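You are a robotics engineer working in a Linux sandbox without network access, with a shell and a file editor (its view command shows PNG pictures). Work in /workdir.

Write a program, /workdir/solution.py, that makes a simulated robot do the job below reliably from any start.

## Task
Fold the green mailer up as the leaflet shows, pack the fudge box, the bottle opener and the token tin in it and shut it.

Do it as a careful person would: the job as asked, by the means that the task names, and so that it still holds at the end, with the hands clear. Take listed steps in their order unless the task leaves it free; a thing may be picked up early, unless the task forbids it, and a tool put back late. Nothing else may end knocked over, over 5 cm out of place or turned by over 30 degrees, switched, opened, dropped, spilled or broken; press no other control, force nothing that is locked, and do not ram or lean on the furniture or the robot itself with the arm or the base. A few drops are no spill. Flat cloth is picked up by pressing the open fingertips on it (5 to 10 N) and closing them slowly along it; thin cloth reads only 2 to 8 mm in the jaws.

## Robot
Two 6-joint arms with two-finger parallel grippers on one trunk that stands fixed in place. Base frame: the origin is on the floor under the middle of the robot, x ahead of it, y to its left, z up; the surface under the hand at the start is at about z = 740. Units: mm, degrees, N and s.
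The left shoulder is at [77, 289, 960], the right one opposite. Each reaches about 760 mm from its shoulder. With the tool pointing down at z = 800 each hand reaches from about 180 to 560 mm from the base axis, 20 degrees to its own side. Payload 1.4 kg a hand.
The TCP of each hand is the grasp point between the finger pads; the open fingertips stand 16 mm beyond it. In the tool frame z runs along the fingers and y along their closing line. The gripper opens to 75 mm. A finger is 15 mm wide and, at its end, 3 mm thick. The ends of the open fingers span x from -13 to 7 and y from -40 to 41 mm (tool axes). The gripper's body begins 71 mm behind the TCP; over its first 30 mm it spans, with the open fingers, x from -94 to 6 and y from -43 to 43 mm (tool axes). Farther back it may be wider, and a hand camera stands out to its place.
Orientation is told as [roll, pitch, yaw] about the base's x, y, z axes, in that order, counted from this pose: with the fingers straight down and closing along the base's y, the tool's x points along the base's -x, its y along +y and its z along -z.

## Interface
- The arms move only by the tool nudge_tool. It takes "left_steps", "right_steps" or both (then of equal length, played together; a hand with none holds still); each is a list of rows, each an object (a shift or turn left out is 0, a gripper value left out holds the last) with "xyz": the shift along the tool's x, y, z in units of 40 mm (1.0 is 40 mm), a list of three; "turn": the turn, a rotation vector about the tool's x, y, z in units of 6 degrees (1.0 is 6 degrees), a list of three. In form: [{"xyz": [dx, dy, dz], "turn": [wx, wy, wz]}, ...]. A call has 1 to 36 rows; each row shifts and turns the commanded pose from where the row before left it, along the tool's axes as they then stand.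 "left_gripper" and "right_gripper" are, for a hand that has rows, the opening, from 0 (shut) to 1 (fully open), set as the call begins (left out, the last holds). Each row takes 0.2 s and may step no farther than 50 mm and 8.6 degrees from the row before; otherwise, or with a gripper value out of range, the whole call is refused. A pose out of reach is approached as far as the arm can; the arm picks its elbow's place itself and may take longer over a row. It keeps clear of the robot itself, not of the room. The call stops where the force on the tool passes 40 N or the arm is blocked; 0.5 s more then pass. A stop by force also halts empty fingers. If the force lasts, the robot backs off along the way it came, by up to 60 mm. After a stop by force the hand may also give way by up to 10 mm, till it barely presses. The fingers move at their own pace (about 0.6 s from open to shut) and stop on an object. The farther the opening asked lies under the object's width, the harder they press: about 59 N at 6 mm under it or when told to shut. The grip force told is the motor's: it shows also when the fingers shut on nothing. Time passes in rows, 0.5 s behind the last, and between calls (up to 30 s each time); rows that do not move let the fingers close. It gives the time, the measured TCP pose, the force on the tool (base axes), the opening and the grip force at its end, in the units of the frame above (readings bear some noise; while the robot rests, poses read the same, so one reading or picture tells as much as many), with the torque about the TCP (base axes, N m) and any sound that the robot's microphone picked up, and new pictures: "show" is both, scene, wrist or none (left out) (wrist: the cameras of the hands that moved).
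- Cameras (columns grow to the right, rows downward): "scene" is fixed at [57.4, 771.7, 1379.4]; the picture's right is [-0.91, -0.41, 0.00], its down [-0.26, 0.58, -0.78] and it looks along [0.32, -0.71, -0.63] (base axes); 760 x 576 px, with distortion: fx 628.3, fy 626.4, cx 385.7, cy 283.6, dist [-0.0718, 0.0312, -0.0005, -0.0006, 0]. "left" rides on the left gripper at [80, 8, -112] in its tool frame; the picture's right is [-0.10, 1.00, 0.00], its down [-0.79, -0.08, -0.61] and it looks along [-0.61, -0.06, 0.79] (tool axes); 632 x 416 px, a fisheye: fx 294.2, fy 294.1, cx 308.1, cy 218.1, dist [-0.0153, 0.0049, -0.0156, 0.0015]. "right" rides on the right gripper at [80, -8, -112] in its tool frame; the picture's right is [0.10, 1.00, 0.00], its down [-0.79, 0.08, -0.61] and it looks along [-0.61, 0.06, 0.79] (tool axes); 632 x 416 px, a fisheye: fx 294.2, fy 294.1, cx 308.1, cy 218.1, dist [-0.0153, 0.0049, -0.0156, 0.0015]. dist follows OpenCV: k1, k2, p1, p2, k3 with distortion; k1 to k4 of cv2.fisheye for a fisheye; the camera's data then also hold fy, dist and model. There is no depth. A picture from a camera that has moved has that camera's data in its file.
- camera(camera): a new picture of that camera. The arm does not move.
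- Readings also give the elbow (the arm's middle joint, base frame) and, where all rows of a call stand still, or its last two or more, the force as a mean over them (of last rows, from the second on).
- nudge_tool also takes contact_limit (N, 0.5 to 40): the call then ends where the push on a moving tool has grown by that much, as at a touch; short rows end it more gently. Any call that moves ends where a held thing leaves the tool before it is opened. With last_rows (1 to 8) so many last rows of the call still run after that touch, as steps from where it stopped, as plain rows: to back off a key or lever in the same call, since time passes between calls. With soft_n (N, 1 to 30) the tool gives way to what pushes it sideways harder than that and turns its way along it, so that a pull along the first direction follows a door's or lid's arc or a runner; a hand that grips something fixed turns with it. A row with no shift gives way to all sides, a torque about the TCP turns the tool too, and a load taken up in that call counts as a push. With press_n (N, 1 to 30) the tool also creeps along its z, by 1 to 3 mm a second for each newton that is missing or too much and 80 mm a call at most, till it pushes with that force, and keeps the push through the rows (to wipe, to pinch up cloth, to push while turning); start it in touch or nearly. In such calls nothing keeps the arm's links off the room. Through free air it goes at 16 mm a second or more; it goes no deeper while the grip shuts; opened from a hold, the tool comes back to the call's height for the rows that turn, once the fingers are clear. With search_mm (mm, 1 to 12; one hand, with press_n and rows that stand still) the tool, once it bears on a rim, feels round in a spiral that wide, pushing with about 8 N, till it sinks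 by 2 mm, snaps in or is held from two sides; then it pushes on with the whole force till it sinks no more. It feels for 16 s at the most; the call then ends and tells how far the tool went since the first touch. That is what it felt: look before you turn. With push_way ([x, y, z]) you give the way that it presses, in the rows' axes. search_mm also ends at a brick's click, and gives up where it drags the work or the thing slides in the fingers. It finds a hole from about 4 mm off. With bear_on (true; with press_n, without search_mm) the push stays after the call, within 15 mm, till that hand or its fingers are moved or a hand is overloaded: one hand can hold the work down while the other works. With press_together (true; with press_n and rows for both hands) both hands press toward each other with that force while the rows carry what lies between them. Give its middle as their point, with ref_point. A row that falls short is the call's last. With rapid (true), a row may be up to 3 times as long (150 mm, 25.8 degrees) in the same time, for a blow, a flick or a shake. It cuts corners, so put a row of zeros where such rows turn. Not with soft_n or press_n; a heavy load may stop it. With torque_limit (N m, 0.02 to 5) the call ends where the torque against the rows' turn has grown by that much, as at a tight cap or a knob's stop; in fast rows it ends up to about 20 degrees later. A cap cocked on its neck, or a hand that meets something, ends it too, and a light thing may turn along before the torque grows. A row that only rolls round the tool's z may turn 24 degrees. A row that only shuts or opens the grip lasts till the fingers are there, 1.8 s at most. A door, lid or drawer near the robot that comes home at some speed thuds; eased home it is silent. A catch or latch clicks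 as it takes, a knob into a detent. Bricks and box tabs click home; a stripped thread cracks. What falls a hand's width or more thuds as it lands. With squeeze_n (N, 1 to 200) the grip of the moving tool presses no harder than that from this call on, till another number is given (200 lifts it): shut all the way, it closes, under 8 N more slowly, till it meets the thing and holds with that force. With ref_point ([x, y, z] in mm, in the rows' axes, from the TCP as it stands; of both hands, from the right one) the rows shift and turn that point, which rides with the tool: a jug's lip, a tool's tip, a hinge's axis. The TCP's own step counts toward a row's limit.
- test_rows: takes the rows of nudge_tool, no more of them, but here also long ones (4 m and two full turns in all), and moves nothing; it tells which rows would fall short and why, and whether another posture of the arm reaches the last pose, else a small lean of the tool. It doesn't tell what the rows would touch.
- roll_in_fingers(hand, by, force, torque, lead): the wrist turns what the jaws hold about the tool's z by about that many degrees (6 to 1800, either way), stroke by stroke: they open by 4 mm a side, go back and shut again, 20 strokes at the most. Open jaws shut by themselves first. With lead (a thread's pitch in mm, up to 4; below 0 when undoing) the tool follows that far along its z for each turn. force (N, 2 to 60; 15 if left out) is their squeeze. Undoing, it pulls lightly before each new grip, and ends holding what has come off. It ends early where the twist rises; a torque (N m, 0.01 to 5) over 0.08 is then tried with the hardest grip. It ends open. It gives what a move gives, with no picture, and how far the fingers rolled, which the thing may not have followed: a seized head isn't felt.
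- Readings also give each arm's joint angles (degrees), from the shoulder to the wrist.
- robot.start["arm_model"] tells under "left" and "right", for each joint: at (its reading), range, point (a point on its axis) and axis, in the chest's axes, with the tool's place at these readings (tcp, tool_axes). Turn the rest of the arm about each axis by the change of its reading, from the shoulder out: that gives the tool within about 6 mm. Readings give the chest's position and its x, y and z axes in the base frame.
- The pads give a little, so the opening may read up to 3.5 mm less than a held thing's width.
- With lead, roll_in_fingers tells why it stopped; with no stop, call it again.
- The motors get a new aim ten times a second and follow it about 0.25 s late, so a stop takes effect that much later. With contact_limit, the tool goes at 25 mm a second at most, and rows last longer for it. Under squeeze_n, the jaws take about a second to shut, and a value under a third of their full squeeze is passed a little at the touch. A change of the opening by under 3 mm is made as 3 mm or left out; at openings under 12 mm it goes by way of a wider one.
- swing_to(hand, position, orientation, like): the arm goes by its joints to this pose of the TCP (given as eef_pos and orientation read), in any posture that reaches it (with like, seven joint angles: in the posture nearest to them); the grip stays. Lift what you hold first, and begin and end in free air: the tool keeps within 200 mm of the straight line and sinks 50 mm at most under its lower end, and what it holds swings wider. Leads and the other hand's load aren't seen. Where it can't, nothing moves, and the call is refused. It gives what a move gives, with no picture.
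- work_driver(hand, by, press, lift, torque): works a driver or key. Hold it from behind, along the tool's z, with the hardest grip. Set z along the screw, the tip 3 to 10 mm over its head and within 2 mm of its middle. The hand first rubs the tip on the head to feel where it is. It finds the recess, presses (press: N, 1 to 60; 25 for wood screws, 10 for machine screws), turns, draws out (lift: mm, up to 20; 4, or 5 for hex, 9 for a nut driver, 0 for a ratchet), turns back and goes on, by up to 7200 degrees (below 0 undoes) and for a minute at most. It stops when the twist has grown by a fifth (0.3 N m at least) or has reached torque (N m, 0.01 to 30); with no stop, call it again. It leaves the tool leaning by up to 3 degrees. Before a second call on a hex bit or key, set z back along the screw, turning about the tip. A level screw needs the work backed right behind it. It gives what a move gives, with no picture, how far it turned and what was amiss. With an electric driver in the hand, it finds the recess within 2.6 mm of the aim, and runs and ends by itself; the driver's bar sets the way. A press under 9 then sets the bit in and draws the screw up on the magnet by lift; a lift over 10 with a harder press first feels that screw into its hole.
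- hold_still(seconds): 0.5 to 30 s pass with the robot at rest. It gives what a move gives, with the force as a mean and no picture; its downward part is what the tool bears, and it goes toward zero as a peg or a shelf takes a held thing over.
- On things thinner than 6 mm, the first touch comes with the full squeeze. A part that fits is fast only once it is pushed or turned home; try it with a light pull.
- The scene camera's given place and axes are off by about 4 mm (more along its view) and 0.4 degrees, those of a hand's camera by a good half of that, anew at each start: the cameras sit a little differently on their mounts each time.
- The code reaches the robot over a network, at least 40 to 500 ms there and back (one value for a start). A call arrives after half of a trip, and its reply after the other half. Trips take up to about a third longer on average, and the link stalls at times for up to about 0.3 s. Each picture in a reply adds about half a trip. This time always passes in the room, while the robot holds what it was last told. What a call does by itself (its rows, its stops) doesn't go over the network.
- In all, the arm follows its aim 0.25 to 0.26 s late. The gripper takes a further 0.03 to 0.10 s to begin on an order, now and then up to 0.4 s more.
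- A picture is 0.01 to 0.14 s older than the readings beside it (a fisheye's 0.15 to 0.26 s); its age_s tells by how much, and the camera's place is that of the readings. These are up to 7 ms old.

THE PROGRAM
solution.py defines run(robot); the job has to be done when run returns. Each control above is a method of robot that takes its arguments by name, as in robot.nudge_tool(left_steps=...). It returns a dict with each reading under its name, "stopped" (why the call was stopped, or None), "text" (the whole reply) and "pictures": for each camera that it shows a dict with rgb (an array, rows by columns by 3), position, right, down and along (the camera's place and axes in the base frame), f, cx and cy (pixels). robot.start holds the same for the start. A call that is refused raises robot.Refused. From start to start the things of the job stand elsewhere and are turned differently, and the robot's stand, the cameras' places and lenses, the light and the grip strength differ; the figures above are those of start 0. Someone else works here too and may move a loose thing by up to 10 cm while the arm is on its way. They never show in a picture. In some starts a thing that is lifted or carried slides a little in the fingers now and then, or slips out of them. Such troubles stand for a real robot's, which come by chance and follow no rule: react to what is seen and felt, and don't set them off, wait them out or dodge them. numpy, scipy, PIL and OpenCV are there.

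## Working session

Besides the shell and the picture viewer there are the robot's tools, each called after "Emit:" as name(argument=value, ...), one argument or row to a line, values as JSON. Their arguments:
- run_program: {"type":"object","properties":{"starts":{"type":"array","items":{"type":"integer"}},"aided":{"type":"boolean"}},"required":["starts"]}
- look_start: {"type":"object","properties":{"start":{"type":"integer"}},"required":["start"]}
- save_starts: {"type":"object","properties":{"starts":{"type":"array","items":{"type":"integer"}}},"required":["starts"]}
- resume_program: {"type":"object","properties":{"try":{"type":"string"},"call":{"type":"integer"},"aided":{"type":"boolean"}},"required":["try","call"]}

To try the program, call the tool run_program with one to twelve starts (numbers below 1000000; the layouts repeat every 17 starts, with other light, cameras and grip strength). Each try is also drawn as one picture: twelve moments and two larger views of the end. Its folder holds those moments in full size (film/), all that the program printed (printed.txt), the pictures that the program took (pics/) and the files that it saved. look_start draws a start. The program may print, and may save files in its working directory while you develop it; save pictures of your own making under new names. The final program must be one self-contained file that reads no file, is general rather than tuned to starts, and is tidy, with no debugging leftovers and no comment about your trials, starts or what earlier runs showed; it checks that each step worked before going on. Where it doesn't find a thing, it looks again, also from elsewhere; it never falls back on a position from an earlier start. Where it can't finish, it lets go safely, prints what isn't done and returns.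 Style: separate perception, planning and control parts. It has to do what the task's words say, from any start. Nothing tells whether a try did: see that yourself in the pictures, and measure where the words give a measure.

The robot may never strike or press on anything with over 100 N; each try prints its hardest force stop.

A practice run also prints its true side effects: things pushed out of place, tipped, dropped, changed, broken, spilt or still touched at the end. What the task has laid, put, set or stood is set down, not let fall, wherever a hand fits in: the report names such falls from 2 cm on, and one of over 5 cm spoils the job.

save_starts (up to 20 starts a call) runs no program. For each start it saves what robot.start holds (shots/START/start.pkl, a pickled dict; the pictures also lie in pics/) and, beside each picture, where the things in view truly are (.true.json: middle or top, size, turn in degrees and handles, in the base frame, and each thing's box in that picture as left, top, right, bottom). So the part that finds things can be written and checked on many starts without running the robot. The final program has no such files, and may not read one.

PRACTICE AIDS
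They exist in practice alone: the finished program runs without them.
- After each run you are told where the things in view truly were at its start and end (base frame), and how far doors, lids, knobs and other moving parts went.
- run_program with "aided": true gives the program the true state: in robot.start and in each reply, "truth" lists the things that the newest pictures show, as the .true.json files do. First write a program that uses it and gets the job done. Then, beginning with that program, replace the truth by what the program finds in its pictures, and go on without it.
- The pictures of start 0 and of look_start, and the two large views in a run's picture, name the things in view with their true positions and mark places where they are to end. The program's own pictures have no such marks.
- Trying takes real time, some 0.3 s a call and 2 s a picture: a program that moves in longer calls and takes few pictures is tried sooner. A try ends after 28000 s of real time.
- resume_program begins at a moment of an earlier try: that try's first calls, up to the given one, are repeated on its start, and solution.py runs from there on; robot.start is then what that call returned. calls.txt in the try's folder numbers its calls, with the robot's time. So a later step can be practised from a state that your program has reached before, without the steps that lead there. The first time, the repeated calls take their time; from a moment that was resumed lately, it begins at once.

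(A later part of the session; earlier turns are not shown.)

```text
truly, parts that move: green mailer left front ear turns from 90 (shut) to 0 (open) degrees: -0 at the start, -63.7 to 144.9 on the way, 89.5 at the end; green mailer left outer wall turns from 90 (shut) to 0 (open) degrees: -0 at the start, -0 to 90.4 on the way, 89.6 at the end; green mailer left wall top turns from 90 (shut) to 0 (open) degrees: 0 at the start, 0 to 99.7 on the way, 94.1 at the end; green mailer left inner wall turns from 90 (shut) to 0 (open) degrees: 0 at the start, 0 to 107.7 on the way, 85.3 at the end; green mailer front wall turns from 90 (shut) to 0 (open) degrees: 0 at the start, 0 to 159.6 on the way, 89.4 at the end; green mailer left back ear turns from 90 (shut) to 0 (open) degrees: 0 at the start, -75.7 to 146.7 on the way, 89.5 at the end; green mailer back wall turns from 90 (shut) to 0 (open) degrees: -0 at the start, -0.1 to 160.4 on the way, 90.8 at the end; green mailer right inner wall turns from 90 (shut) to 0 (open) degrees: 0 at the start, -0.1 to 112.2 on the way, 86 at the end
Backing off from the step to turn the blank: stopped in row 5 (left hand): the force on the tool passed its limit at 40 N (the readings are from after the stop); the commanded pose is now the measured one
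The mailer is folded, packed and shut.

start 215: the program ran to its end; ended at 988 s after 588 calls; force stops 1, the hardest at 40 N; side effects: none; picture: runs/063_start215/film.png
truly, at the start (base frame, mm): green mailer middle [427.0, 99.0, 741.0], turned -111.0 degrees; fudge box middle [590.0, 409.0, 748.0], turned -154.0 degrees; green mailer inside top [431.0, 97.0, 743.0], turned -111.0 degrees; bottle opener middle [382.0, -332.0, 748.0], turned -71.0 degrees; token tin middle [284.0, -234.0, 748.0], turned -24.0 degrees; green mailer right inner wall middle [356.0, -87.0, 741.0], turned to 0.0 degrees (shut 90.0, open 0.0); green mailer right wall top middle [368.0, -55.0, 741.0], turned to 0.0 degrees (shut 90.0, open 0.0); green mailer right outer wall middle [380.0, -23.0, 741.0], turned to -0.0 degrees (shut 90.0, open 0.0); green mailer front wall middle [343.0, 131.0, 741.0], turned to 0.0 degrees (shut 90.0, open 0.0); green mailer right front ear middle [300.0, 18.0, 741.0], turned to -0.0 degrees (shut 90.0, open 0.0); green mailer left front ear middle [387.0, 244.0, 741.0], turned to -0.0 degrees (shut 90.0, open 0.0); green mailer right back ear middle [467.0, -46.0, 741.0], turned to 0.0 degrees (shut 90.0, open 0.0); green mailer left outer wall middle [473.0, 220.0, 741.0], turned to -0.0 degrees (shut 90.0, open 0.0); green mailer left wall top middle [486.0, 253.0, 741.0], turned to 0.0 degrees (shut 90.0, open 0.0); green mailer right lid wing middle [556.0, -69.0, 741.0], turned to 0.0 degrees (shut 90.0, open 0.0); green mailer back wall middle [511.0, 66.0, 741.0], turned to -0.0 degrees (shut 90.0, open 0.0)
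truly, at the end (base frame, mm): green mailer left wall top middle [438.0, 100.0, 804.0], turned to 93.6 degrees (shut 90.0, open 0.0); green mailer right wall top middle [427.0, -90.0, 804.0], turned to 93.5 degrees (shut 90.0, open 0.0); green mailer left outer wall middle [438.0, 104.0, 773.0], turned to 89.6 degrees (shut 90.0, open 0.0); green mailer left lid wing middle [439.0, 93.0, 779.0], turned to 89.0 degrees (shut 90.0, open 0.0); green mailer right outer wall middle [426.0, -93.0, 773.0], turned to 89.6 degrees (shut 90.0, open 0.0); green mailer left inner wall middle [438.0, 97.0, 773.0], turned to 85.7 degrees (shut 90.0, open 0.0); green mailer right lid wing middle [428.0, -82.0, 779.0], turned to 89.0 degrees (shut 90.0, open 0.0); green mailer right inner wall middle [427.0, -86.0, 773.0], turned to 85.9 degrees (shut 90.0, open 0.0); green mailer lid middle [433.0, 5.0, 802.0], turned to 91.5 degrees (shut 90.0, open 0.0); green mailer front wall middle [373.0, 9.0, 773.0], turned to 89.5 degrees (shut 90.0, open 0.0); green mailer tuck flap middle [376.0, 9.0, 772.0], turned to 88.1 degrees (shut 90.0, open 0.0); green mailer back wall middle [491.0, 2.0, 773.0], turned to 90.8 degrees (shut 90.0, open 0.0)
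truly, parts that move: green mailer right inner wall turns from 90 (shut) to 0 (open) degrees: 0 at the start, 0 to 112.9 on the way, 85.9 at the end; green mailer right wall top turns from 90 (shut) to 0 (open) degrees: 0 at the start, 0 to 96.3 on the way, 93.5 at the end; green mailer right outer wall turns from 90 (shut) to 0 (open) degrees: -0 at the start, -0.1 to 91.2 on the way, 89.6 at the end; green mailer front wall turns from 90 (shut) to 0 (open) degrees: 0 at the start, 0 to 160.9 on the way, 89.5 at the end; green mailer right front ear turns from 90 (shut) to 0 (open) degrees: -0 at the start, -67.2 to 147.4 on the way, 89.5 at the end; green mailer left front ear turns from 90 (shut) to 0 (open) degrees: -0 at the start, -67.2 to 151.7 on the way, 89.5 at the end; green mailer right back ear turns from 90 (shut) to 0 (open) degrees: 0 at the start, -75.4 to 141.4 on the way, 89.5 at the end; green mailer left outer wall turns from 90 (shut) to 0 (open) degrees: -0 at the start, -0 to 90.4 on the way, 89.6 at the end
Backing off from the step to turn the blank: stopped in row 6 (left hand): the force on the tool passed its limit at 40 N (the readings are from after the stop); the commanded pose is now the measured one
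The mailer is folded, packed and shut.

start 216: the program ran to its end; ended at 1154 s after 614 calls; force stops 0; side effects: none; picture: runs/063_start216/film.png
truly, at the start (base frame, mm): green mailer middle [320.0, -74.0, 741.0], turned -67.0 degrees; fudge box middle [413.0, 294.0, 748.0], turned -107.0 degrees; green mailer inside top [323.0, -72.0, 743.0], turned -67.0 degrees; bottle opener middle [252.0, -273.0, 748.0], turned -6.0 degrees; token tin middle [302.0, -360.0, 748.0], turned -76.0 degrees; green mailer left outer wall middle [268.0, 46.0, 741.0], turned to -0.0 degrees (shut 90.0, open 0.0); green mailer left wall top middle [254.0, 78.0, 741.0], turned to 0.0 degrees (shut 90.0, open 0.0); green mailer left front ear middle [190.0, 2.0, 741.0], turned to -0.0 degrees (shut 90.0, open 0.0); green mailer right inner wall middle [399.0, -257.0, 741.0], turned to 0.0 degrees (shut 90.0, open 0.0); green mailer left inner wall middle [241.0, 109.0, 741.0], turned to 0.0 degrees (shut 90.0, open 0.0); green mailer left back ear middle [353.0, 73.0, 741.0], turned to 0.0 degrees (shut 90.0, open 0.0); green mailer right wall top middle [385.0, -225.0, 741.0], turned to 0.0 degrees (shut 90.0, open 0.0); green mailer front wall middle [237.0, -109.0, 741.0], turned to 0.0 degrees (shut 90.0, open 0.0); green mailer right front ear middle [286.0, -220.0, 741.0], turned to -0.0 degrees (shut 90.0, open 0.0); green mailer right outer wall middle [371.0, -193.0, 741.0], turned to -0.0 degrees (shut 90.0, open 0.0); green mailer back wall middle [403.0, -38.0, 741.0], turned to -0.0 degrees (shut 90.0, open 0.0)
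truly, at the end (base frame, mm): green mailer left wall top middle [443.0, 105.0, 804.0], turned to 94.7 degrees (shut 90.0, open 0.0); green mailer right wall top middle [432.0, -85.0, 804.0], turned to 93.5 degrees (shut 90.0, open 0.0); green mailer left outer wall middle [444.0, 109.0, 773.0], turned to 89.6 degrees (shut 90.0, open 0.0); green mailer left lid wing middle [444.0, 97.0, 779.0], turned to 89.0 degrees (shut 90.0, open 0.0); green mailer left inner wall middle [443.0, 101.0, 773.0], turned to 84.7 degrees (shut 90.0, open 0.0); green mailer right outer wall middle [432.0, -88.0, 773.0], turned to 89.6 degrees (shut 90.0, open 0.0); green mailer right lid wing middle [434.0, -77.0, 779.0], turned to 89.0 degrees (shut 90.0, open 0.0); green mailer right inner wall middle [432.0, -81.0, 773.0], turned to 85.8 degrees (shut 90.0, open 0.0); green mailer lid middle [438.0, 10.0, 802.0], turned to 91.4 degrees (shut 90.0, open 0.0); green mailer front wall middle [379.0, 14.0, 773.0], turned to 89.4 degrees (shut 90.0, open 0.0); green mailer tuck flap middle [382.0, 13.0, 772.0], turned to 88.2 degrees (shut 90.0, open 0.0); green mailer back wall middle [496.0, 7.0, 773.0], turned to 90.9 degrees (shut 90.0, open 0.0); leaflet middle [719.0, 47.0, 873.0], turned -87.0 degrees
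truly, parts that move: green mailer left outer wall turns from 90 (shut) to 0 (open) degrees: -0 at the start, -0 to 90.4 on the way, 89.6 at the end; green mailer left wall top turns from 90 (shut) to 0 (open) degrees: 0 at the start, 0 to 99.7 on the way, 94.7 at the end; green mailer left front ear turns from 90 (shut) to 0 (open) degrees: -0 at the start, -67.7 to 150.2 on the way, 89.5 at the end; green mailer right inner wall turns from 90 (shut) to 0 (open) degrees: 0 at the start, 0 to 112.4 on the way, 85.8 at the end; green mailer left inner wall turns from 90 (shut) to 0 (open) degrees: 0 at the start, 0 to 105.4 on the way, 84.7 at the end; green mailer left back ear turns from 90 (shut) to 0 (open) degrees: 0 at the start, -75.5 to 146.7 on the way, 89.5 at the end; green mailer right wall top turns from 90 (shut) to 0 (open) degrees: 0 at the start, 0 to 98.4 on the way, 93.5 at the end; green mailer front wall turns from 90 (shut) to 0 (open) degrees: 0 at the start, 0 to 160.6 on the way, 89.4 at the end
The mailer is folded, packed and shut.

start 217: the program ran to its end; ended at 991 s after 595 calls; force stops 0; side effects: none; picture: runs/063_start217/film.png
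truly, at the start (base frame, mm): green mailer middle [353.0, 192.0, 741.0], turned -72.0 degrees; fudge box middle [340.0, 485.0, 748.0], turned 43.0 degrees; green mailer inside top [357.0, 194.0, 743.0], turned -72.0 degrees; bottle opener middle [323.0, -199.0, 748.0], turned 148.0 degrees; token tin middle [607.0, 9.0, 748.0], turned -68.0 degrees; green mailer left back ear middle [400.0, 335.0, 741.0], turned to 0.0 degrees (shut 90.0, open 0.0); green mailer left outer wall middle [313.0, 316.0, 741.0], turned to -0.0 degrees (shut 90.0, open 0.0); green mailer left wall top middle [302.0, 349.0, 741.0], turned to 0.0 degrees (shut 90.0, open 0.0); green mailer left inner wall middle [291.0, 382.0, 741.0], turned to 0.0 degrees (shut 90.0, open 0.0); green mailer right front ear middle [306.0, 49.0, 741.0], turned to -0.0 degrees (shut 90.0, open 0.0); green mailer back wall middle [439.0, 220.0, 741.0], turned to -0.0 degrees (shut 90.0, open 0.0); green mailer left front ear middle [231.0, 280.0, 741.0], turned to -0.0 degrees (shut 90.0, open 0.0); green mailer left lid wing middle [490.0, 353.0, 741.0], turned to 0.0 degrees (shut 90.0, open 0.0); green mailer right inner wall middle [415.0, 3.0, 741.0], turned to 0.0 degrees (shut 90.0, open 0.0); green mailer right wall top middle [404.0, 36.0, 741.0], turned to 0.0 degrees (shut 90.0, open 0.0); green mailer right outer wall middle [393.0, 69.0, 741.0], turned to -0.0 degrees (shut 90.0, open 0.0)
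truly, at the end (base frame, mm): green mailer left wall top middle [437.0, 99.0, 804.0], turned to 93.5 degrees (shut 90.0, open 0.0); green mailer right wall top middle [425.0, -91.0, 804.0], turned to 93.6 degrees (shut 90.0, open 0.0); green mailer left outer wall middle [437.0, 102.0, 773.0], turned to 89.6 degrees (shut 90.0, open 0.0); green mailer left lid wing middle [437.0, 91.0, 779.0], turned to 89.0 degrees (shut 90.0, open 0.0); green mailer left inner wall middle [436.0, 95.0, 773.0], turned to 85.8 degrees (shut 90.0, open 0.0); green mailer right outer wall middle [425.0, -94.0, 773.0], turned to 89.6 degrees (shut 90.0, open 0.0); green mailer right lid wing middle [426.0, -83.0, 779.0], turned to 89.0 degrees (shut 90.0, open 0.0); green mailer right inner wall middle [425.0, -87.0, 773.0], turned to 85.7 degrees (shut 90.0, open 0.0); green mailer lid middle [431.0, 4.0, 802.0], turned to 91.5 degrees (shut 90.0, open 0.0); green mailer front wall middle [371.0, 8.0, 773.0], turned to 89.5 degrees (shut 90.0, open 0.0); green mailer tuck flap middle [375.0, 7.0, 772.0], turned to 88.1 degrees (shut 90.0, open 0.0); green mailer back wall middle [489.0, 0.0, 773.0], turned to 90.8 degrees (shut 90.0, open 0.0); leaflet middle [773.0, 279.0, 873.0], turned -90.0 degrees
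truly, parts that move: green mailer left back ear turns from 90 (shut) to 0 (open) degrees: 0 at the start, -75.2 to 146.7 on the way, 89.5 at the end; green mailer left outer wall turns from 90 (shut) to 0 (open) degrees: -0 at the start, -0 to 90.4 on the way, 89.6 at the end; green mailer left wall top turns from 90 (shut) to 0 (open) degrees: 0 at the start, -0.1 to 99.7 on the way, 93.5 at the end; green mailer left inner wall turns from 90 (shut) to 0 (open) degrees: 0 at the start, 0 to 112 on the way, 85.8 at the end; green mailer right front ear turns from 90 (shut) to 0 (open) degrees: -0 at the start, -50.2 to 147 on the way, 89.5 at the end; green mailer back wall turns from 90 (shut) to 0 (open) degrees: -0 at the start, -0.2 to 160.3 on the way, 90.8 at the end; green mailer left front ear turns from 90 (shut) to 0 (open) degrees: -0 at the start, -50.2 to 150.5 on the way, 89.5 at the end; green mailer left lid wing turns from 90 (shut) to 0 (open) degrees: 0 at the start, -11.3 to 91.4 on the way, 89 at the end
The mailer is folded, packed and shut.

start 218: the program ran to its end; ended at 333 s after 177 calls; force stops 1, the hardest at 40 N; side effects: none; picture: runs/063_start218/film.png
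truly, at the start (base frame, mm): green mailer middle [497.0, 50.0, 741.0], turned 108.0 degrees; fudge box middle [325.0, 502.0, 748.0], turned 54.0 degrees; green mailer inside top [493.0, 49.0, 743.0], turned 108.0 degrees; bottle opener middle [376.0, -274.0, 748.0], turned -70.0 degrees; token tin middle [330.0, -409.0, 748.0], turned -48.0 degrees; green mailer left lid wing middle [361.0, -111.0, 741.0], turned to 0.0 degrees (shut 90.0, open 0.0); green mailer tuck flap middle [246.0, -33.0, 741.0], turned to -0.0 degrees (shut 90.0, open 0.0); green mailer lid middle [327.0, -6.0, 741.0], turned to -0.0 degrees (shut 90.0, open 0.0); green mailer left back ear middle [450.0, -93.0, 741.0], turned to 0.0 degrees (shut 90.0, open 0.0); green mailer back wall middle [411.0, 22.0, 741.0], turned to -0.0 degrees (shut 90.0, open 0.0); green mailer right lid wing middle [292.0, 99.0, 741.0], turned to 0.0 degrees (shut 90.0, open 0.0); green mailer left outer wall middle [538.0, -74.0, 741.0], turned to -0.0 degrees (shut 90.0, open 0.0); green mailer left wall top middle [549.0, -107.0, 741.0], turned to 0.0 degrees (shut 90.0, open 0.0); green mailer right inner wall middle [435.0, 239.0, 741.0], turned to 0.0 degrees (shut 90.0, open 0.0); green mailer left inner wall middle [559.0, -139.0, 741.0], turned to 0.0 degrees (shut 90.0, open 0.0); green mailer right wall top middle [446.0, 207.0, 741.0], turned to 0.0 degrees (shut 90.0, open 0.0)
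truly, at the end (base frame, mm): green mailer middle [420.0, -2.0, 742.0], turned 6.0 degrees; fudge box middle [325.0, 502.0, 748.0], turned 54.0 degrees; green mailer inside top [419.0, 2.0, 743.0], turned 6.0 degrees; bottle opener middle [456.0, -425.0, 748.0], turned -70.0 degrees; token tin middle [330.0, -409.0, 748.0], turned -48.0 degrees; green mailer tuck flap middle [391.0, 262.0, 742.0], turned to 0.0 degrees (shut 90.0, open 0.0); green mailer lid middle [400.0, 177.0, 741.0], turned to 0.0 degrees (shut 90.0, open 0.0); green mailer left lid wing middle [291.0, 166.0, 742.0], turned to 0.2 degrees (shut 90.0, open 0.0); green mailer left front ear middle [309.0, -103.0, 742.0], turned to 0.3 degrees (shut 90.0, open 0.0); green mailer back wall middle [410.0, 89.0, 742.0], turned to -0.0 degrees (shut 90.0, open 0.0); green mailer right lid wing middle [510.0, 189.0, 742.0], turned to 0.1 degrees (shut 90.0, open 0.0); green mailer front wall middle [430.0, -91.0, 742.0], turned to 0.0 degrees (shut 90.0, open 0.0); green mailer left back ear middle [290.0, 74.0, 742.0], turned to 0.2 degrees (shut 90.0, open 0.0); green mailer right back ear middle [531.0, 100.0, 742.0], turned to 0.2 degrees (shut 90.0, open 0.0); green mailer left outer wall middle [291.0, -16.0, 742.0], turned to 0.0 degrees (shut 90.0, open 0.0); green mailer left wall top middle [256.0, -19.0, 742.0], turned to 0.4 degrees (shut 90.0, open 0.0)
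truly, parts that move: green mailer left lid wing turns from 90 (shut) to 0 (open) degrees: 0 at the start, 0 to 0.2 on the way, 0.2 at the end; green mailer tuck flap turns from 90 (shut) to 0 (open) degrees: -0 at the start, -0.1 to 0.2 on the way, 0 at the end; green mailer lid turns from 90 (shut) to 0 (open) degrees: -0 at the start, -0.1 to -0 on the way, 0 at the end; green mailer left back ear turns from 90 (shut) to 0 (open) degrees: 0 at the start, 0 to 0.2 on the way, 0.2 at the end; green mailer back wall turns from 90 (shut) to 0 (open) degrees: -0 at the start, -0 to 0.1 on the way, -0 at the end; green mailer right lid wing turns from 90 (shut) to 0 (open) degrees: 0 at the start, -0.1 to 0.1 on the way, 0.1 at the end; green mailer left outer wall turns from 90 (shut) to 0 (open) degrees: -0 at the start, -0.1 to 0.1 on the way, 0 at the end; green mailer left wall top turns from 90 (shut) to 0 (open) degrees: 0 at the start, -0.6 to 0.9 on the way, 0.4 at the end
Backing off from the step to turn the blank: stopped in row 6 (right hand): the force on the tool passed its limit at 40 N (the readings are from after the stop); the commanded pose is now the measured one
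Stopped: it did not work to turn the blank. Not done: turn the blank, loosen the front wall, loosen the tuck, raise the back wall, raise the front wall, turn the mailer, fold the left ears, fold the right ears, roll the right side, roll the left side, pack the fudge box, pack the bottle opener, pack the token tin, crease the lid, fold the wings, crease the tuck, tuck the lid in, shut the lid.

start 219: the program ran to its end; ended at 1017 s after 620 calls; force stops 0; side effects: none; picture: runs/063_start219/film.png
truly, at the start (base frame, mm): green mailer middle [299.0, 82.0, 741.0], turned -84.0 degrees; fudge box middle [444.0, 465.0, 748.0], turned -110.0 degrees; green mailer inside top [303.0, 83.0, 743.0], turned -84.0 degrees; bottle opener middle [511.0, -310.0, 748.0], turned -37.0 degrees; token tin middle [380.0, -174.0, 748.0], turned -165.0 degrees; green mailer left back ear middle [374.0, 212.0, 741.0], turned to 0.0 degrees (shut 90.0, open 0.0); green mailer back wall middle [389.0, 92.0, 741.0], turned to -0.0 degrees (shut 90.0, open 0.0); green mailer left outer wall middle [285.0, 211.0, 741.0], turned to -0.0 degrees (shut 90.0, open 0.0); green mailer left wall top middle [281.0, 246.0, 741.0], turned to 0.0 degrees (shut 90.0, open 0.0); green mailer left lid wing middle [466.0, 212.0, 741.0], turned to 0.0 degrees (shut 90.0, open 0.0); green mailer lid middle [477.0, 102.0, 741.0], turned to -0.0 degrees (shut 90.0, open 0.0); green mailer left inner wall middle [277.0, 280.0, 741.0], turned to 0.0 degrees (shut 90.0, open 0.0); green mailer left front ear middle [197.0, 193.0, 741.0], turned to -0.0 degrees (shut 90.0, open 0.0); green mailer front wall middle [209.0, 72.0, 741.0], turned to 0.0 degrees (shut 90.0,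 open 0.0); green mailer right back ear middle [401.0, -28.0, 741.0], turned to 0.0 degrees (shut 90.0, open 0.0); green mailer tuck flap middle [562.0, 111.0, 741.0], turned to -0.0 degrees (shut 90.0, open 0.0)
truly, at the end (base frame, mm): green mailer left wall top middle [459.0, 95.0, 804.0], turned to 94.3 degrees (shut 90.0, open 0.0); green mailer right wall top middle [442.0, -94.0, 804.0], turned to 93.2 degrees (shut 90.0, open 0.0); green mailer left outer wall middle [460.0, 99.0, 773.0], turned to 89.6 degrees (shut 90.0, open 0.0); green mailer left lid wing middle [460.0, 88.0, 779.0], turned to 89.0 degrees (shut 90.0, open 0.0); green mailer left inner wall middle [459.0, 92.0, 773.0], turned to 85.1 degrees (shut 90.0, open 0.0); green mailer right outer wall middle [442.0, -97.0, 773.0], turned to 89.6 degrees (shut 90.0, open 0.0); green mailer right lid wing middle [443.0, -86.0, 779.0], turned to 89.0 degrees (shut 90.0, open 0.0); green mailer right inner wall middle [442.0, -90.0, 773.0], turned to 86.1 degrees (shut 90.0, open 0.0); green mailer lid middle [451.0, 1.0, 802.0], turned to 91.3 degrees (shut 90.0, open 0.0); green mailer front wall middle [392.0, 6.0, 773.0], turned to 89.4 degrees (shut 90.0, open 0.0); green mailer tuck flap middle [395.0, 6.0, 772.0], turned to 88.3 degrees (shut 90.0, open 0.0); green mailer back wall middle [509.0, -5.0, 773.0], turned to 91.0 degrees (shut 90.0, open 0.0); leaflet middle [724.0, 74.0, 873.0], turned -83.0 degrees
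truly, parts that move: green mailer left back ear turns from 90 (shut) to 0 (open) degrees: 0 at the start, -74.4 to 144.8 on the way, 89.5 at the end; green mailer back wall turns from 90 (shut) to 0 (open) degrees: -0 at the start, -0.1 to 160 on the way, 91 at the end; green mailer left outer wall turns from 90 (shut) to 0 (open) degrees: -0 at the start, -0 to 90.4 on the way, 89.6 at the end; green mailer left wall top turns from 90 (shut) to 0 (open) degrees: 0 at the start, 0 to 99.7 on the way, 94.3 at the end; green mailer left lid wing turns from 90 (shut) to 0 (open) degrees: 0 at the start, -11.2 to 91 on the way, 89 at the end; green mailer lid turns from 90 (shut) to 0 (open) degrees: -0 at the start, -22.3 to 91.5 on the way, 91.3 at the end; green mailer left inner wall turns from 90 (shut) to 0 (open) degrees: 0 at the start, 0 to 107.5 on the way, 85.1 at the end; green mailer left front ear turns from 90 (shut) to 0 (open) degrees: -0 at the start, -47.3 to 147.1 on the way, 89.5 at the end
The mailer is folded, packed and shut.

start 220: the program ran to its end; ended at 1052 s after 631 calls; force stops 2, the hardest at 40 N; side effects: none; picture: runs/063_start220/film.png
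truly, at the start (base frame, mm): green mailer middle [448.0, 8.0, 741.0], turned -94.0 degrees; fudge box middle [599.0, 433.0, 748.0], turned 173.0 degrees; green mailer inside top [452.0, 7.0, 743.0], turned -94.0 degrees; bottle opener middle [699.0, -274.0, 748.0], turned -14.0 degrees; token tin middle [587.0, -212.0, 748.0], turned 62.0 degrees; green mailer left front ear middle [367.0, 134.0, 741.0], turned to -0.0 degrees (shut 90.0, open 0.0); green mailer front wall middle [358.0, 13.0, 741.0], turned to -0.0 degrees (shut 90.0, open 0.0); green mailer left outer wall middle [456.0, 137.0, 741.0], turned to -0.0 degrees (shut 90.0, open 0.0); green mailer left wall top middle [459.0, 172.0, 741.0], turned to 0.0 degrees (shut 90.0, open 0.0); green mailer left inner wall middle [461.0, 206.0, 741.0], turned to 0.0 degrees (shut 90.0, open 0.0); green mailer left back ear middle [545.0, 123.0, 741.0], turned to 0.0 degrees (shut 90.0, open 0.0); green mailer right front ear middle [351.0, -108.0, 741.0], turned to -0.0 degrees (shut 90.0, open 0.0); green mailer back wall middle [538.0, 2.0, 741.0], turned to -0.0 degrees (shut 90.0, open 0.0); green mailer right outer wall middle [440.0, -122.0, 741.0], turned to -0.0 degrees (shut 90.0, open 0.0); green mailer right inner wall middle [435.0, -191.0, 741.0], turned to 0.0 degrees (shut 90.0, open 0.0); green mailer left lid wing middle [635.0, 106.0, 741.0], turned to 0.0 degrees (shut 90.0, open 0.0)
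truly, at the end (base frame, mm): green mailer left wall top middle [448.0, 93.0, 804.0], turned to 93.7 degrees (shut 90.0, open 0.0); green mailer right wall top middle [426.0, -96.0, 804.0], turned to 93.4 degrees (shut 90.0, open 0.0); green mailer left outer wall middle [448.0, 96.0, 773.0], turned to 89.6 degrees (shut 90.0, open 0.0); green mailer left lid wing middle [448.0, 85.0, 779.0], turned to 89.0 degrees (shut 90.0, open 0.0); green mailer right outer wall middle [426.0, -100.0, 773.0], turned to 89.6 degrees (shut 90.0, open 0.0); green mailer left inner wall middle [447.0, 89.0, 773.0], turned to 85.6 degrees (shut 90.0, open 0.0); green mailer right lid wing middle [428.0, -89.0, 779.0], turned to 89.0 degrees (shut 90.0, open 0.0); green mailer right inner wall middle [426.0, -93.0, 773.0], turned to 86.0 degrees (shut 90.0, open 0.0); green mailer lid middle [437.0, -2.0, 802.0], turned to 91.5 degrees (shut 90.0, open 0.0); green mailer front wall middle [378.0, 5.0, 773.0], turned to 89.4 degrees (shut 90.0, open 0.0); green mailer tuck flap middle [381.0, 5.0, 772.0], turned to 88.1 degrees (shut 90.0, open 0.0); green mailer back wall middle [495.0, -9.0, 773.0], turned to 90.8 degrees (shut 90.0, open 0.0)
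truly, parts that move: green mailer left front ear turns from 90 (shut) to 0 (open) degrees: -0 at the start, -60.4 to 149.4 on the way, 89.5 at the end; green mailer front wall turns from 90 (shut) to 0 (open) degrees: -0 at the start, -0 to 158.9 on the way, 89.4 at the end; green mailer left outer wall turns from 90 (shut) to 0 (open) degrees: -0 at the start, -1.3 to 90.4 on the way, 89.6 at the end; green mailer left wall top turns from 90 (shut) to 0 (open) degrees: 0 at the start, -0.2 to 99.7 on the way, 93.7 at the end; green mailer left inner wall turns from 90 (shut) to 0 (open) degrees: 0 at the start, -0.1 to 108.7 on the way, 85.6 at the end; green mailer left back ear turns from 90 (shut) to 0 (open) degrees: 0 at the start, -77.2 to 144.3 on the way, 89.5 at the end; green mailer right front ear turns from 90 (shut) to 0 (open) degrees: -0 at the start, -60.4 to 147.2 on the way, 89.5 at the end; green mailer back wall turns from 90 (shut) to 0 (open) degrees: -0 at the start, -0.1 to 160.9 on the way, 90.8 at the end
Backing off from the step to pack the fudge box: stopped in row 2 (left hand): the force on the tool passed its limit at 40 N (the readings are from after the stop); the commanded pose is now the measured one
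The mailer is folded, packed and shut.

start 228: the program ran to its end; ended at 930 s after 565 calls; force stops 1, the hardest at 40 N; side effects: none; picture: runs/063_start228/film.png
truly, at the start (base frame, mm): green mailer middle [503.0, -48.0, 741.0], turned 42.0 degrees; fudge box middle [526.0, 233.0, 748.0], turned -97.0 degrees; green mailer inside top [501.0, -45.0, 743.0], turned 42.0 degrees; bottle opener middle [704.0, -279.0, 748.0], turned 90.0 degrees; token tin middle [425.0, -353.0, 748.0], turned -107.0 degrees; green mailer left lid wing middle [300.0, 11.0, 741.0], turned to 0.0 degrees (shut 90.0, open 0.0); green mailer left inner wall middle [356.0, -182.0, 741.0], turned to 0.0 degrees (shut 90.0, open 0.0); green mailer tuck flap middle [325.0, 148.0, 741.0], turned to -0.0 degrees (shut 90.0, open 0.0); green mailer left wall top middle [381.0, -159.0, 741.0], turned to 0.0 degrees (shut 90.0, open 0.0); green mailer lid middle [383.0, 84.0, 741.0], turned to -0.0 degrees (shut 90.0, open 0.0); green mailer left outer wall middle [407.0, -136.0, 741.0], turned to -0.0 degrees (shut 90.0, open 0.0); green mailer left back ear middle [354.0, -64.0, 741.0], turned to 0.0 degrees (shut 90.0, open 0.0); green mailer left front ear middle [473.0, -196.0, 741.0], turned to -0.0 degrees (shut 90.0, open 0.0); green mailer back wall middle [442.0, 19.0, 741.0], turned to -0.0 degrees (shut 90.0, open 0.0); green mailer right lid wing middle [464.0, 159.0, 741.0], turned to 0.0 degrees (shut 90.0, open 0.0); green mailer front wall middle [564.0, -115.0, 741.0], turned to 0.0 degrees (shut 90.0, open 0.0)
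truly, at the end (base frame, mm): green mailer left wall top middle [434.0, 105.0, 804.0], turned to 93.4 degrees (shut 90.0, open 0.0); green mailer right wall top middle [419.0, -84.0, 804.0], turned to 93.4 degrees (shut 90.0, open 0.0); green mailer left outer wall middle [434.0, 109.0, 773.0], turned to 89.6 degrees (shut 90.0, open 0.0); green mailer left lid wing middle [434.0, 98.0, 779.0], turned to 89.0 degrees (shut 90.0, open 0.0); green mailer left inner wall middle [433.0, 102.0, 773.0], turned to 85.9 degrees (shut 90.0, open 0.0); green mailer right outer wall middle [419.0, -88.0, 773.0], turned to 89.6 degrees (shut 90.0, open 0.0); green mailer right lid wing middle [421.0, -77.0, 779.0], turned to 89.0 degrees (shut 90.0, open 0.0); green mailer right inner wall middle [420.0, -81.0, 773.0], turned to 86.0 degrees (shut 90.0, open 0.0); green mailer lid middle [427.0, 11.0, 802.0], turned to 91.4 degrees (shut 90.0, open 0.0); green mailer front wall middle [367.0, 15.0, 773.0], turned to 89.4 degrees (shut 90.0, open 0.0); green mailer tuck flap middle [370.0, 15.0, 772.0], turned to 88.2 degrees (shut 90.0, open 0.0); green mailer back wall middle [485.0, 6.0, 773.0], turned to 90.9 degrees (shut 90.0, open 0.0)
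truly, parts that move: green mailer left lid wing turns from 90 (shut) to 0 (open) degrees: 0 at the start, -11.1 to 93.2 on the way, 89 at the end; green mailer left inner wall turns from 90 (shut) to 0 (open) degrees: 0 at the start, -0.1 to 112 on the way, 85.9 at the end; green mailer tuck flap turns from 90 (shut) to 0 (open) degrees: -0 at the start, -0.3 to 111.1 on the way, 88.2 at the end; green mailer left wall top turns from 90 (shut) to 0 (open) degrees: 0 at the start, -0.2 to 99.7 on the way, 93.4 at the end; green mailer lid turns from 90 (shut) to 0 (open) degrees: -0 at the start, -26.3 to 91.5 on the way, 91.4 at the end; green mailer left outer wall turns from 90 (shut) to 0 (open) degrees: -0 at the start, -0.7 to 90.4 on the way, 89.6 at the end; green mailer left back ear turns from 90 (shut) to 0 (open) degrees: 0 at the start, -75.5 to 143.7 on the way, 89.5 at the end; green mailer left front ear turns from 90 (shut) to 0 (open) degrees: -0 at the start, -53.8 to 147.2 on the way, 89.5 at the end
Backing off from the step to loosen the tuck: stopped in row 2 (left hand): the force on the tool passed its limit at 40 N (the readings are from after the stop); the commanded pose is now the measured one
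The mailer is folded, packed and shut.

start 221: the program ran to its end; ended at 1069 s after 620 calls; force stops 0; side effects: none; picture: runs/063_start221/film.png
truly, at the start (base frame, mm): green mailer middle [362.0, 49.0, 741.0], turned 65.0 degrees; fudge box middle [244.0, 335.0, 748.0], turned -111.0 degrees; green mailer inside top [359.0, 50.0, 743.0], turned 65.0 degrees; bottle opener middle [499.0, -297.0, 748.0], turned -38.0 degrees; token tin middle [206.0, -227.0, 748.0], turned -25.0 degrees; green mailer back wall middle [281.0, 88.0, 741.0], turned to -0.0 degrees (shut 90.0, open 0.0); green mailer lid middle [200.0, 126.0, 741.0], turned to -0.0 degrees (shut 90.0, open 0.0); green mailer left inner wall middle [277.0, -131.0, 741.0], turned to 0.0 degrees (shut 90.0, open 0.0); green mailer left back ear middle [230.0, -22.0, 741.0], turned to 0.0 degrees (shut 90.0, open 0.0); green mailer left wall top middle [292.0, -100.0, 741.0], turned to 0.0 degrees (shut 90.0, open 0.0); green mailer right back ear middle [334.0, 196.0, 741.0], turned to 0.0 degrees (shut 90.0, open 0.0); green mailer left lid wing middle [152.0, 26.0, 741.0], turned to 0.0 degrees (shut 90.0, open 0.0); green mailer right lid wing middle [247.0, 226.0, 741.0], turned to 0.0 degrees (shut 90.0, open 0.0); green mailer left outer wall middle [307.0, -69.0, 741.0], turned to -0.0 degrees (shut 90.0, open 0.0); green mailer tuck flap middle [123.0, 162.0, 741.0], turned to -0.0 degrees (shut 90.0, open 0.0); green mailer left front ear middle [391.0, -99.0, 741.0], turned to -0.0 degrees (shut 90.0, open 0.0)
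truly, at the end (base frame, mm): green mailer left wall top middle [450.0, 101.0, 804.0], turned to 93.7 degrees (shut 90.0, open 0.0); green mailer right wall top middle [439.0, -89.0, 804.0], turned to 93.6 degrees (shut 90.0, open 0.0); green mailer left outer wall middle [450.0, 104.0, 773.0], turned to 89.6 degrees (shut 90.0, open 0.0); green mailer left lid wing middle [450.0, 93.0, 779.0], turned to 89.0 degrees (shut 90.0, open 0.0); green mailer left inner wall middle [450.0, 97.0, 773.0], turned to 85.6 degrees (shut 90.0, open 0.0); green mailer right outer wall middle [438.0, -93.0, 773.0], turned to 89.6 degrees (shut 90.0, open 0.0); green mailer right lid wing middle [440.0, -82.0, 779.0], turned to 89.0 degrees (shut 90.0, open 0.0); green mailer right inner wall middle [439.0, -85.0, 773.0], turned to 85.8 degrees (shut 90.0, open 0.0); green mailer lid middle [445.0, 6.0, 802.0], turned to 91.2 degrees (shut 90.0, open 0.0); green mailer front wall middle [385.0, 9.0, 773.0], turned to 89.3 degrees (shut 90.0, open 0.0); green mailer tuck flap middle [388.0, 9.0, 772.0], turned to 88.3 degrees (shut 90.0, open 0.0); green mailer back wall middle [503.0, 2.0, 773.0], turned to 91.1 degrees (shut 90.0, open 0.0); leaflet middle [751.0, 153.0, 873.0], turned -90.0 degrees
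truly, parts that move: green mailer back wall turns from 90 (shut) to 0 (open) degrees: -0 at the start, -0.2 to 160.3 on the way, 91.1 at the end; green mailer lid turns from 90 (shut) to 0 (open) degrees: -0 at the start, -25.6 to 91.5 on the way, 91.2 at the end; green mailer left inner wall turns from 90 (shut) to 0 (open) degrees: 0 at the start, 0 to 107.4 on the way, 85.6 at the end; green mailer left back ear turns from 90 (shut) to 0 (open) degrees: 0 at the start, -75.2 to 145.9 on the way, 89.5 at the end; green mailer left wall top turns from 90 (shut) to 0 (open) degrees: 0 at the start, -0.1 to 99.7 on the way, 93.7 at the end; green mailer right back ear turns from 90 (shut) to 0 (open) degrees: 0 at the start, -75.2 to 144.5 on the way, 89.5 at the end; green mailer left lid wing turns from 90 (shut) to 0 (open) degrees: 0 at the start, -10.6 to 92.6 on the way, 89 at the end; green mailer right lid wing turns from 90 (shut) to 0 (open) degrees: 0 at the start, -23.7 to 97.6 on the way, 89 at the end
The mailer is folded, packed and shut.

start 222: the program ran to its end; ended at 1036 s after 552 calls; force stops 0; side effects: none; picture: runs/063_start222/film.png
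truly, at the start (base frame, mm): green mailer middle [428.0, 87.0, 741.0], turned -89.0 degrees; fudge box middle [593.0, 320.0, 748.0], turned -144.0 degrees; green mailer inside top [432.0, 87.0, 743.0], turned -89.0 degrees; bottle opener middle [352.0, -376.0, 748.0], turned 141.0 degrees; token tin middle [316.0, -199.0, 748.0], turned 134.0 degrees; green mailer front wall middle [338.0, 85.0, 741.0], turned to 0.0 degrees (shut 90.0, open 0.0); green mailer left front ear middle [336.0, 206.0, 741.0], turned to -0.0 degrees (shut 90.0, open 0.0); green mailer left outer wall middle [425.0, 217.0, 741.0], turned to -0.0 degrees (shut 90.0, open 0.0); green mailer left wall top middle [425.0, 252.0, 741.0], turned to 0.0 degrees (shut 90.0, open 0.0); green mailer right front ear middle [341.0, -36.0, 741.0], turned to -0.0 degrees (shut 90.0, open 0.0); green mailer left inner wall middle [424.0, 286.0, 741.0], turned to 0.0 degrees (shut 90.0, open 0.0); green mailer right outer wall middle [430.0, -43.0, 741.0], turned to -0.0 degrees (shut 90.0, open 0.0); green mailer back wall middle [518.0, 89.0, 741.0], turned to -0.0 degrees (shut 90.0, open 0.0); green mailer left back ear middle [515.0, 210.0, 741.0], turned to 0.0 degrees (shut 90.0, open 0.0); green mailer right inner wall middle [432.0, -112.0, 741.0], turned to 0.0 degrees (shut 90.0, open 0.0); green mailer right wall top middle [431.0, -78.0, 741.0], turned to 0.0 degrees (shut 90.0, open 0.0)
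truly, at the end (base frame, mm): green mailer left wall top middle [436.0, 103.0, 804.0], turned to 94.5 degrees (shut 90.0, open 0.0); green mailer right wall top middle [429.0, -87.0, 804.0], turned to 93.4 degrees (shut 90.0, open 0.0); green mailer left outer wall middle [437.0, 107.0, 773.0], turned to 89.6 degrees (shut 90.0, open 0.0); green mailer left lid wing middle [437.0, 95.0, 779.0], turned to 89.0 degrees (shut 90.0, open 0.0); green mailer left inner wall middle [436.0, 99.0, 773.0], turned to 84.8 degrees (shut 90.0, open 0.0); green mailer right outer wall middle [429.0, -90.0, 773.0], turned to 89.6 degrees (shut 90.0, open 0.0); green mailer right lid wing middle [430.0, -79.0, 779.0], turned to 88.9 degrees (shut 90.0, open 0.0); green mailer right inner wall middle [429.0, -83.0, 773.0], turned to 86.1 degrees (shut 90.0, open 0.0); green mailer lid middle [433.0, 8.0, 802.0], turned to 91.5 degrees (shut 90.0, open 0.0); green mailer front wall middle [373.0, 11.0, 773.0], turned to 89.4 degrees (shut 90.0, open 0.0); green mailer tuck flap middle [376.0, 10.0, 772.0], turned to 88.1 degrees (shut 90.0, open 0.0); green mailer back wall middle [491.0, 6.0, 773.0], turned to 90.9 degrees (shut 90.0, open 0.0)
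truly, parts that move: green mailer front wall turns from 90 (shut) to 0 (open) degrees: 0 at the start, 0 to 156.5 on the way, 89.4 at the end; green mailer left front ear turns from 90 (shut) to 0 (open) degrees: -0 at the start, -54.3 to 146 on the way, 89.5 at the end; green mailer left outer wall turns from 90 (shut) to 0 (open) degrees: -0 at the start, -0.1 to 90.4 on the way, 89.6 at the end; green mailer left wall top turns from 90 (shut) to 0 (open) degrees: 0 at the start, -0.2 to 99.7 on the way, 94.5 at the end; green mailer right front ear turns from 90 (shut) to 0 (open) degrees: -0 at the start, -54.3 to 148.2 on the way, 89.5 at the end; green mailer left inner wall turns from 90 (shut) to 0 (open) degrees: 0 at the start, 0 to 106.8 on the way, 84.8 at the end; green mailer right outer wall turns from 90 (shut) to 0 (open) degrees: -0 at the start, -0 to 90.4 on the way, 89.6 at the end; green mailer back wall turns from 90 (shut) to 0 (open) degrees: -0 at the start, -0.1 to 160.2 on the way, 90.9 at the end
The mailer is folded, packed and shut.
```

View /workdir/runs/063_start218/film.png

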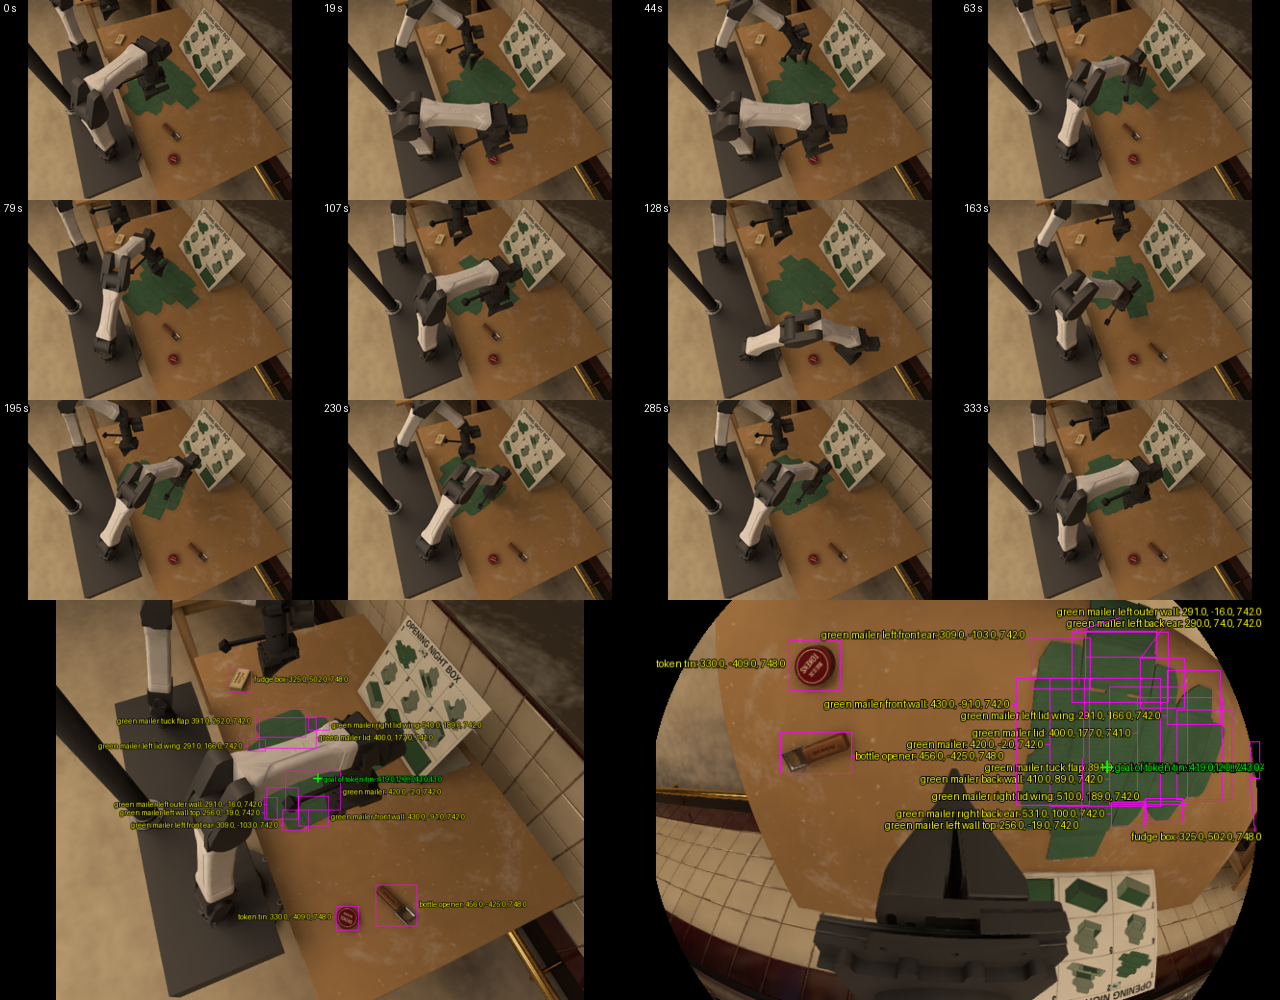

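```bash
cd /workdir && cp solution.py solution_063.py && rm -rf src_063 && cp -r src src_063 && cat src/n_job.py && ls runs/063_start218 && head -c 1500 runs/063_start218/calls.txt
```

```text
# ======================================================================
# Control: the job
# ======================================================================

# changes: the crease angles that the action is meant to leave; first: a stage that has to hold before each try
Stage = namedtuple("Stage", "name action changes done tries first", defaults=[None])


class Job(Folder, Packer, Closer):
    """The stages, their checks and their retries."""

    def stages(self):
        """The job in its order."""
        def both(name, angle):
            return {(name, LEFT): angle, (name, RIGHT): angle}

        def folded(least):
            return lambda: all(self.angles[name] > angle for name, angle in least.items())

        def sideways(within, turned):
            return Stage("turn the blank", self.turn_sideways, {},
                         lambda: self.lies_at(sideways_pose(self.table), within, turned), 8)

        def square(within, turned):
            return Stage("turn the mailer", self.turn_square, {"front": 88},
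                         lambda: self.lies_at(square_pose(self.table), within, turned), 5)

        still_sideways, still_square = sideways(35, 14), square(30, 10)
        yield Stage("clear the space", self.clear_space, {}, lambda: not self.in_the_way(), 12)
        yield sideways(15, 6)
        yield Stage("loosen the front wall", self.loosen_front, {"front": 20}, folded({"front": 10}), 8, still_sideways)
        yield Stage("loosen the tuck", self.loosen_tuck, {"tuck": 21}, folded({"tuck": 10}), 8, still_sideways)
        yield Stage("raise the back wall", self.fold_back, {"back": 91, "lid": -6, "tuck": 18, **both("back ear", -40)},
                    folded({"back": 82}), 3, still_sideways)
        yield Stage("raise the front wall", self.fold_front, {"front": 90, **both("front ear", -29)}, folded({"front": 82}), 3)
        yield square(20, 6)
        for side, hand_name in ((LEFT, "left"), (RIGHT, "right")):
            ears = [("back ear", side), ("front ear", side)]
            yield Stage(f"fold the {hand_name} ears", partial(self.fold_ears, side),
                        {**dict.fromkeys(ears, 84), "back": 83, "front": 83}, folded(dict.fromkeys(ears, 70)), 4, still_square)
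        for side, hand_name in ((RIGHT, "right"), (LEFT, "left")):
            yield Stage(f"roll the {hand_name} side", partial(self.roll_side, side),
                        {("outer", side): 90, ("top", side): 90, "back": 88, "front": 88},
                        partial(self.is_rolled, side), 4, still_square)
        for item in self.items:
            yield Stage(f"pack the {item.name}", partial(self.pack, item), {}, partial(self.is_packed, item), 12, still_square)
        yield Stage("crease the lid", self.crease_lid, {"lid": 53, "tuck": 20, **both("wing", -11)}, folded({"lid": 38}), 3)
        yield Stage("fold the wings", self.fold_wings, {"lid": 39, "tuck": 4, **both("wing", 87)}, folded(both("wing", 72)), 3)
        creased = Stage("crease the tuck", self.crease_tuck, {"lid": 70, "tuck": 30}, folded({"tuck": 18}), 3)
        yield creased
        yield Stage("tuck the lid in", self.tuck_in, {"lid": 91, "tuck": 88}, folded({"lid": 75, "tuck": 75}), 4, creased)
        yield Stage("shut the lid", self.shut_lid, {"lid": 91}, lambda: "lid" in self.pressed and self.angles["lid"] > 78, 3)

    def back_off(self):
        """Put back what is carried, let go, and draw both hands out along their fingers and then up."""
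        rig = self.rig
        for _ in range(3):
            if rig.load and rig.load.item.fills(rig.load.arm.width):
                arm, item, _ = rig.load
                with suppress(Trouble):
                    rig.move({arm: arm.goal @ shift(0, 0, min(0, arm.goal[2, 3] - TABLE_Z - 100))}, speed=60)
                    self.set_down(item.pose, 90)
        rig.load = None
        for arm in rig.arms:
            if arm.goal[2, 3] < 900:
                with suppress(Trouble):
                    rig.move({arm: [arm.pose @ shift(0, 0, -z) for z in (5, 70)]}, grips={arm: min(75, arm.width + 16)},
                             wait=3, speed=80, squeeze_n=200)
                    rig.move({arm: shift(0, 30 * arm.outward, max(0, 900 - arm.goal[2, 3])) @ arm.goal})

    def achieve(self, stage):
        """Work at a stage, and measure the mailer after each try, until it is done."""
        for _ in range(stage.tries):
            if stage.done():
                return
            if stage.first:
                self.achieve(stage.first)
            try:
                stage.action()
            except Trouble as trouble:
                log("TROUBLE", trouble)
                print(f"Backing off from the step to {stage.name}: {trouble}")
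                self.back_off()
            self.locate(stage.changes)
        if not stage.done():
            raise Trouble(f"it did not work to {stage.name}")


def run(robot):
    job = Job(Rig(robot))
    to_do = list(job.stages())
    try:
        job.survey()
        while to_do:
            job.achieve(to_do[0])
            to_do.pop(0)
        print("The mailer is folded, packed and shut.")
    except (Trouble, robot.Refused) as trouble:
        job.back_off()
        print(f"Stopped: {trouble}. Not done: {', '.join(stage.name for stage in to_do)}.")
calls.txt
film
film.png
pics
printed.txt
solution.py
1 2.3 s nudge_tool
2 2.6 s camera
3 3.3 s camera
4 5.9 s nudge_tool
5 6.2 s camera
6 6.7 s camera
7 9.2 s nudge_tool
8 12.0 s nudge_tool
9 12.3 s camera
10 14.7 s nudge_tool
11 15.0 s camera
12 19.0 s nudge_tool
13 19.3 s camera
14 24.1 s nudge_tool
15 24.5 s camera
16 29.3 s nudge_tool
17 29.6 s camera
18 35.8 s nudge_tool
19 36.1 s camera
20 44.3 s nudge_tool
21 45.3 s nudge_tool
22 45.6 s camera
23 51.4 s nudge_tool
24 51.6 s camera
25 54.7 s nudge_tool
26 56.7 s nudge_tool
27 60.5 s nudge_tool
28 60.8 s camera
29 63.5 s nudge_tool
30 63.7 s camera
31 68.2 s nudge_tool
32 68.5 s camera
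33 74.0 s nudge_tool
34 74.2 s camera
35 79.1 s nudge_tool
36 79.4 s camera
37 85.7 s nudge_tool
38 86.0 s camera
39 94.2 s nudge_tool
40 95.2 s nudge_tool
41 95.5 s camera
42 101.2 s nudge_tool
43 101.5 s camera
44 104.5 s nudge_tool
45 106.8 s nudge_tool
46 107.1 s camera
47 107.6 s camera
48 114.5 s nudge_tool
49 114.8 s camera
50 116.9 s nudge_tool
51 118.1 s nudge_tool
52 119.2 s nudge_tool
53 121.1 s nudge_tool
54 123.4 s nudge_tool
55 124.5 s nudge_tool
56 126.1 s nudge_tool
57 128.5 s nudge_tool
58 129.7 s nudge_tool
59 131.3 s nudge_tool
60 133.7 s nudge_tool
61 137.8 s nudge_tool
62 138.1 s camera
63 138.6 s camera
64 141.9 s nudge_tool
65 143.9 s nudge_tool
66 145.3 s nudge_tool
67 147.3 s nudge_tool
68 149.7 s nudge_tool
69 151.9 s nudge_tool
70 153.9 s nudge_tool
71 155.0 s swing_to
72 156.0 s swing_to
73 158.6 s nudge_tool
74 160.4 s nudge_tool
75 163.0 s nudge_tool
76 164.8 s 
```

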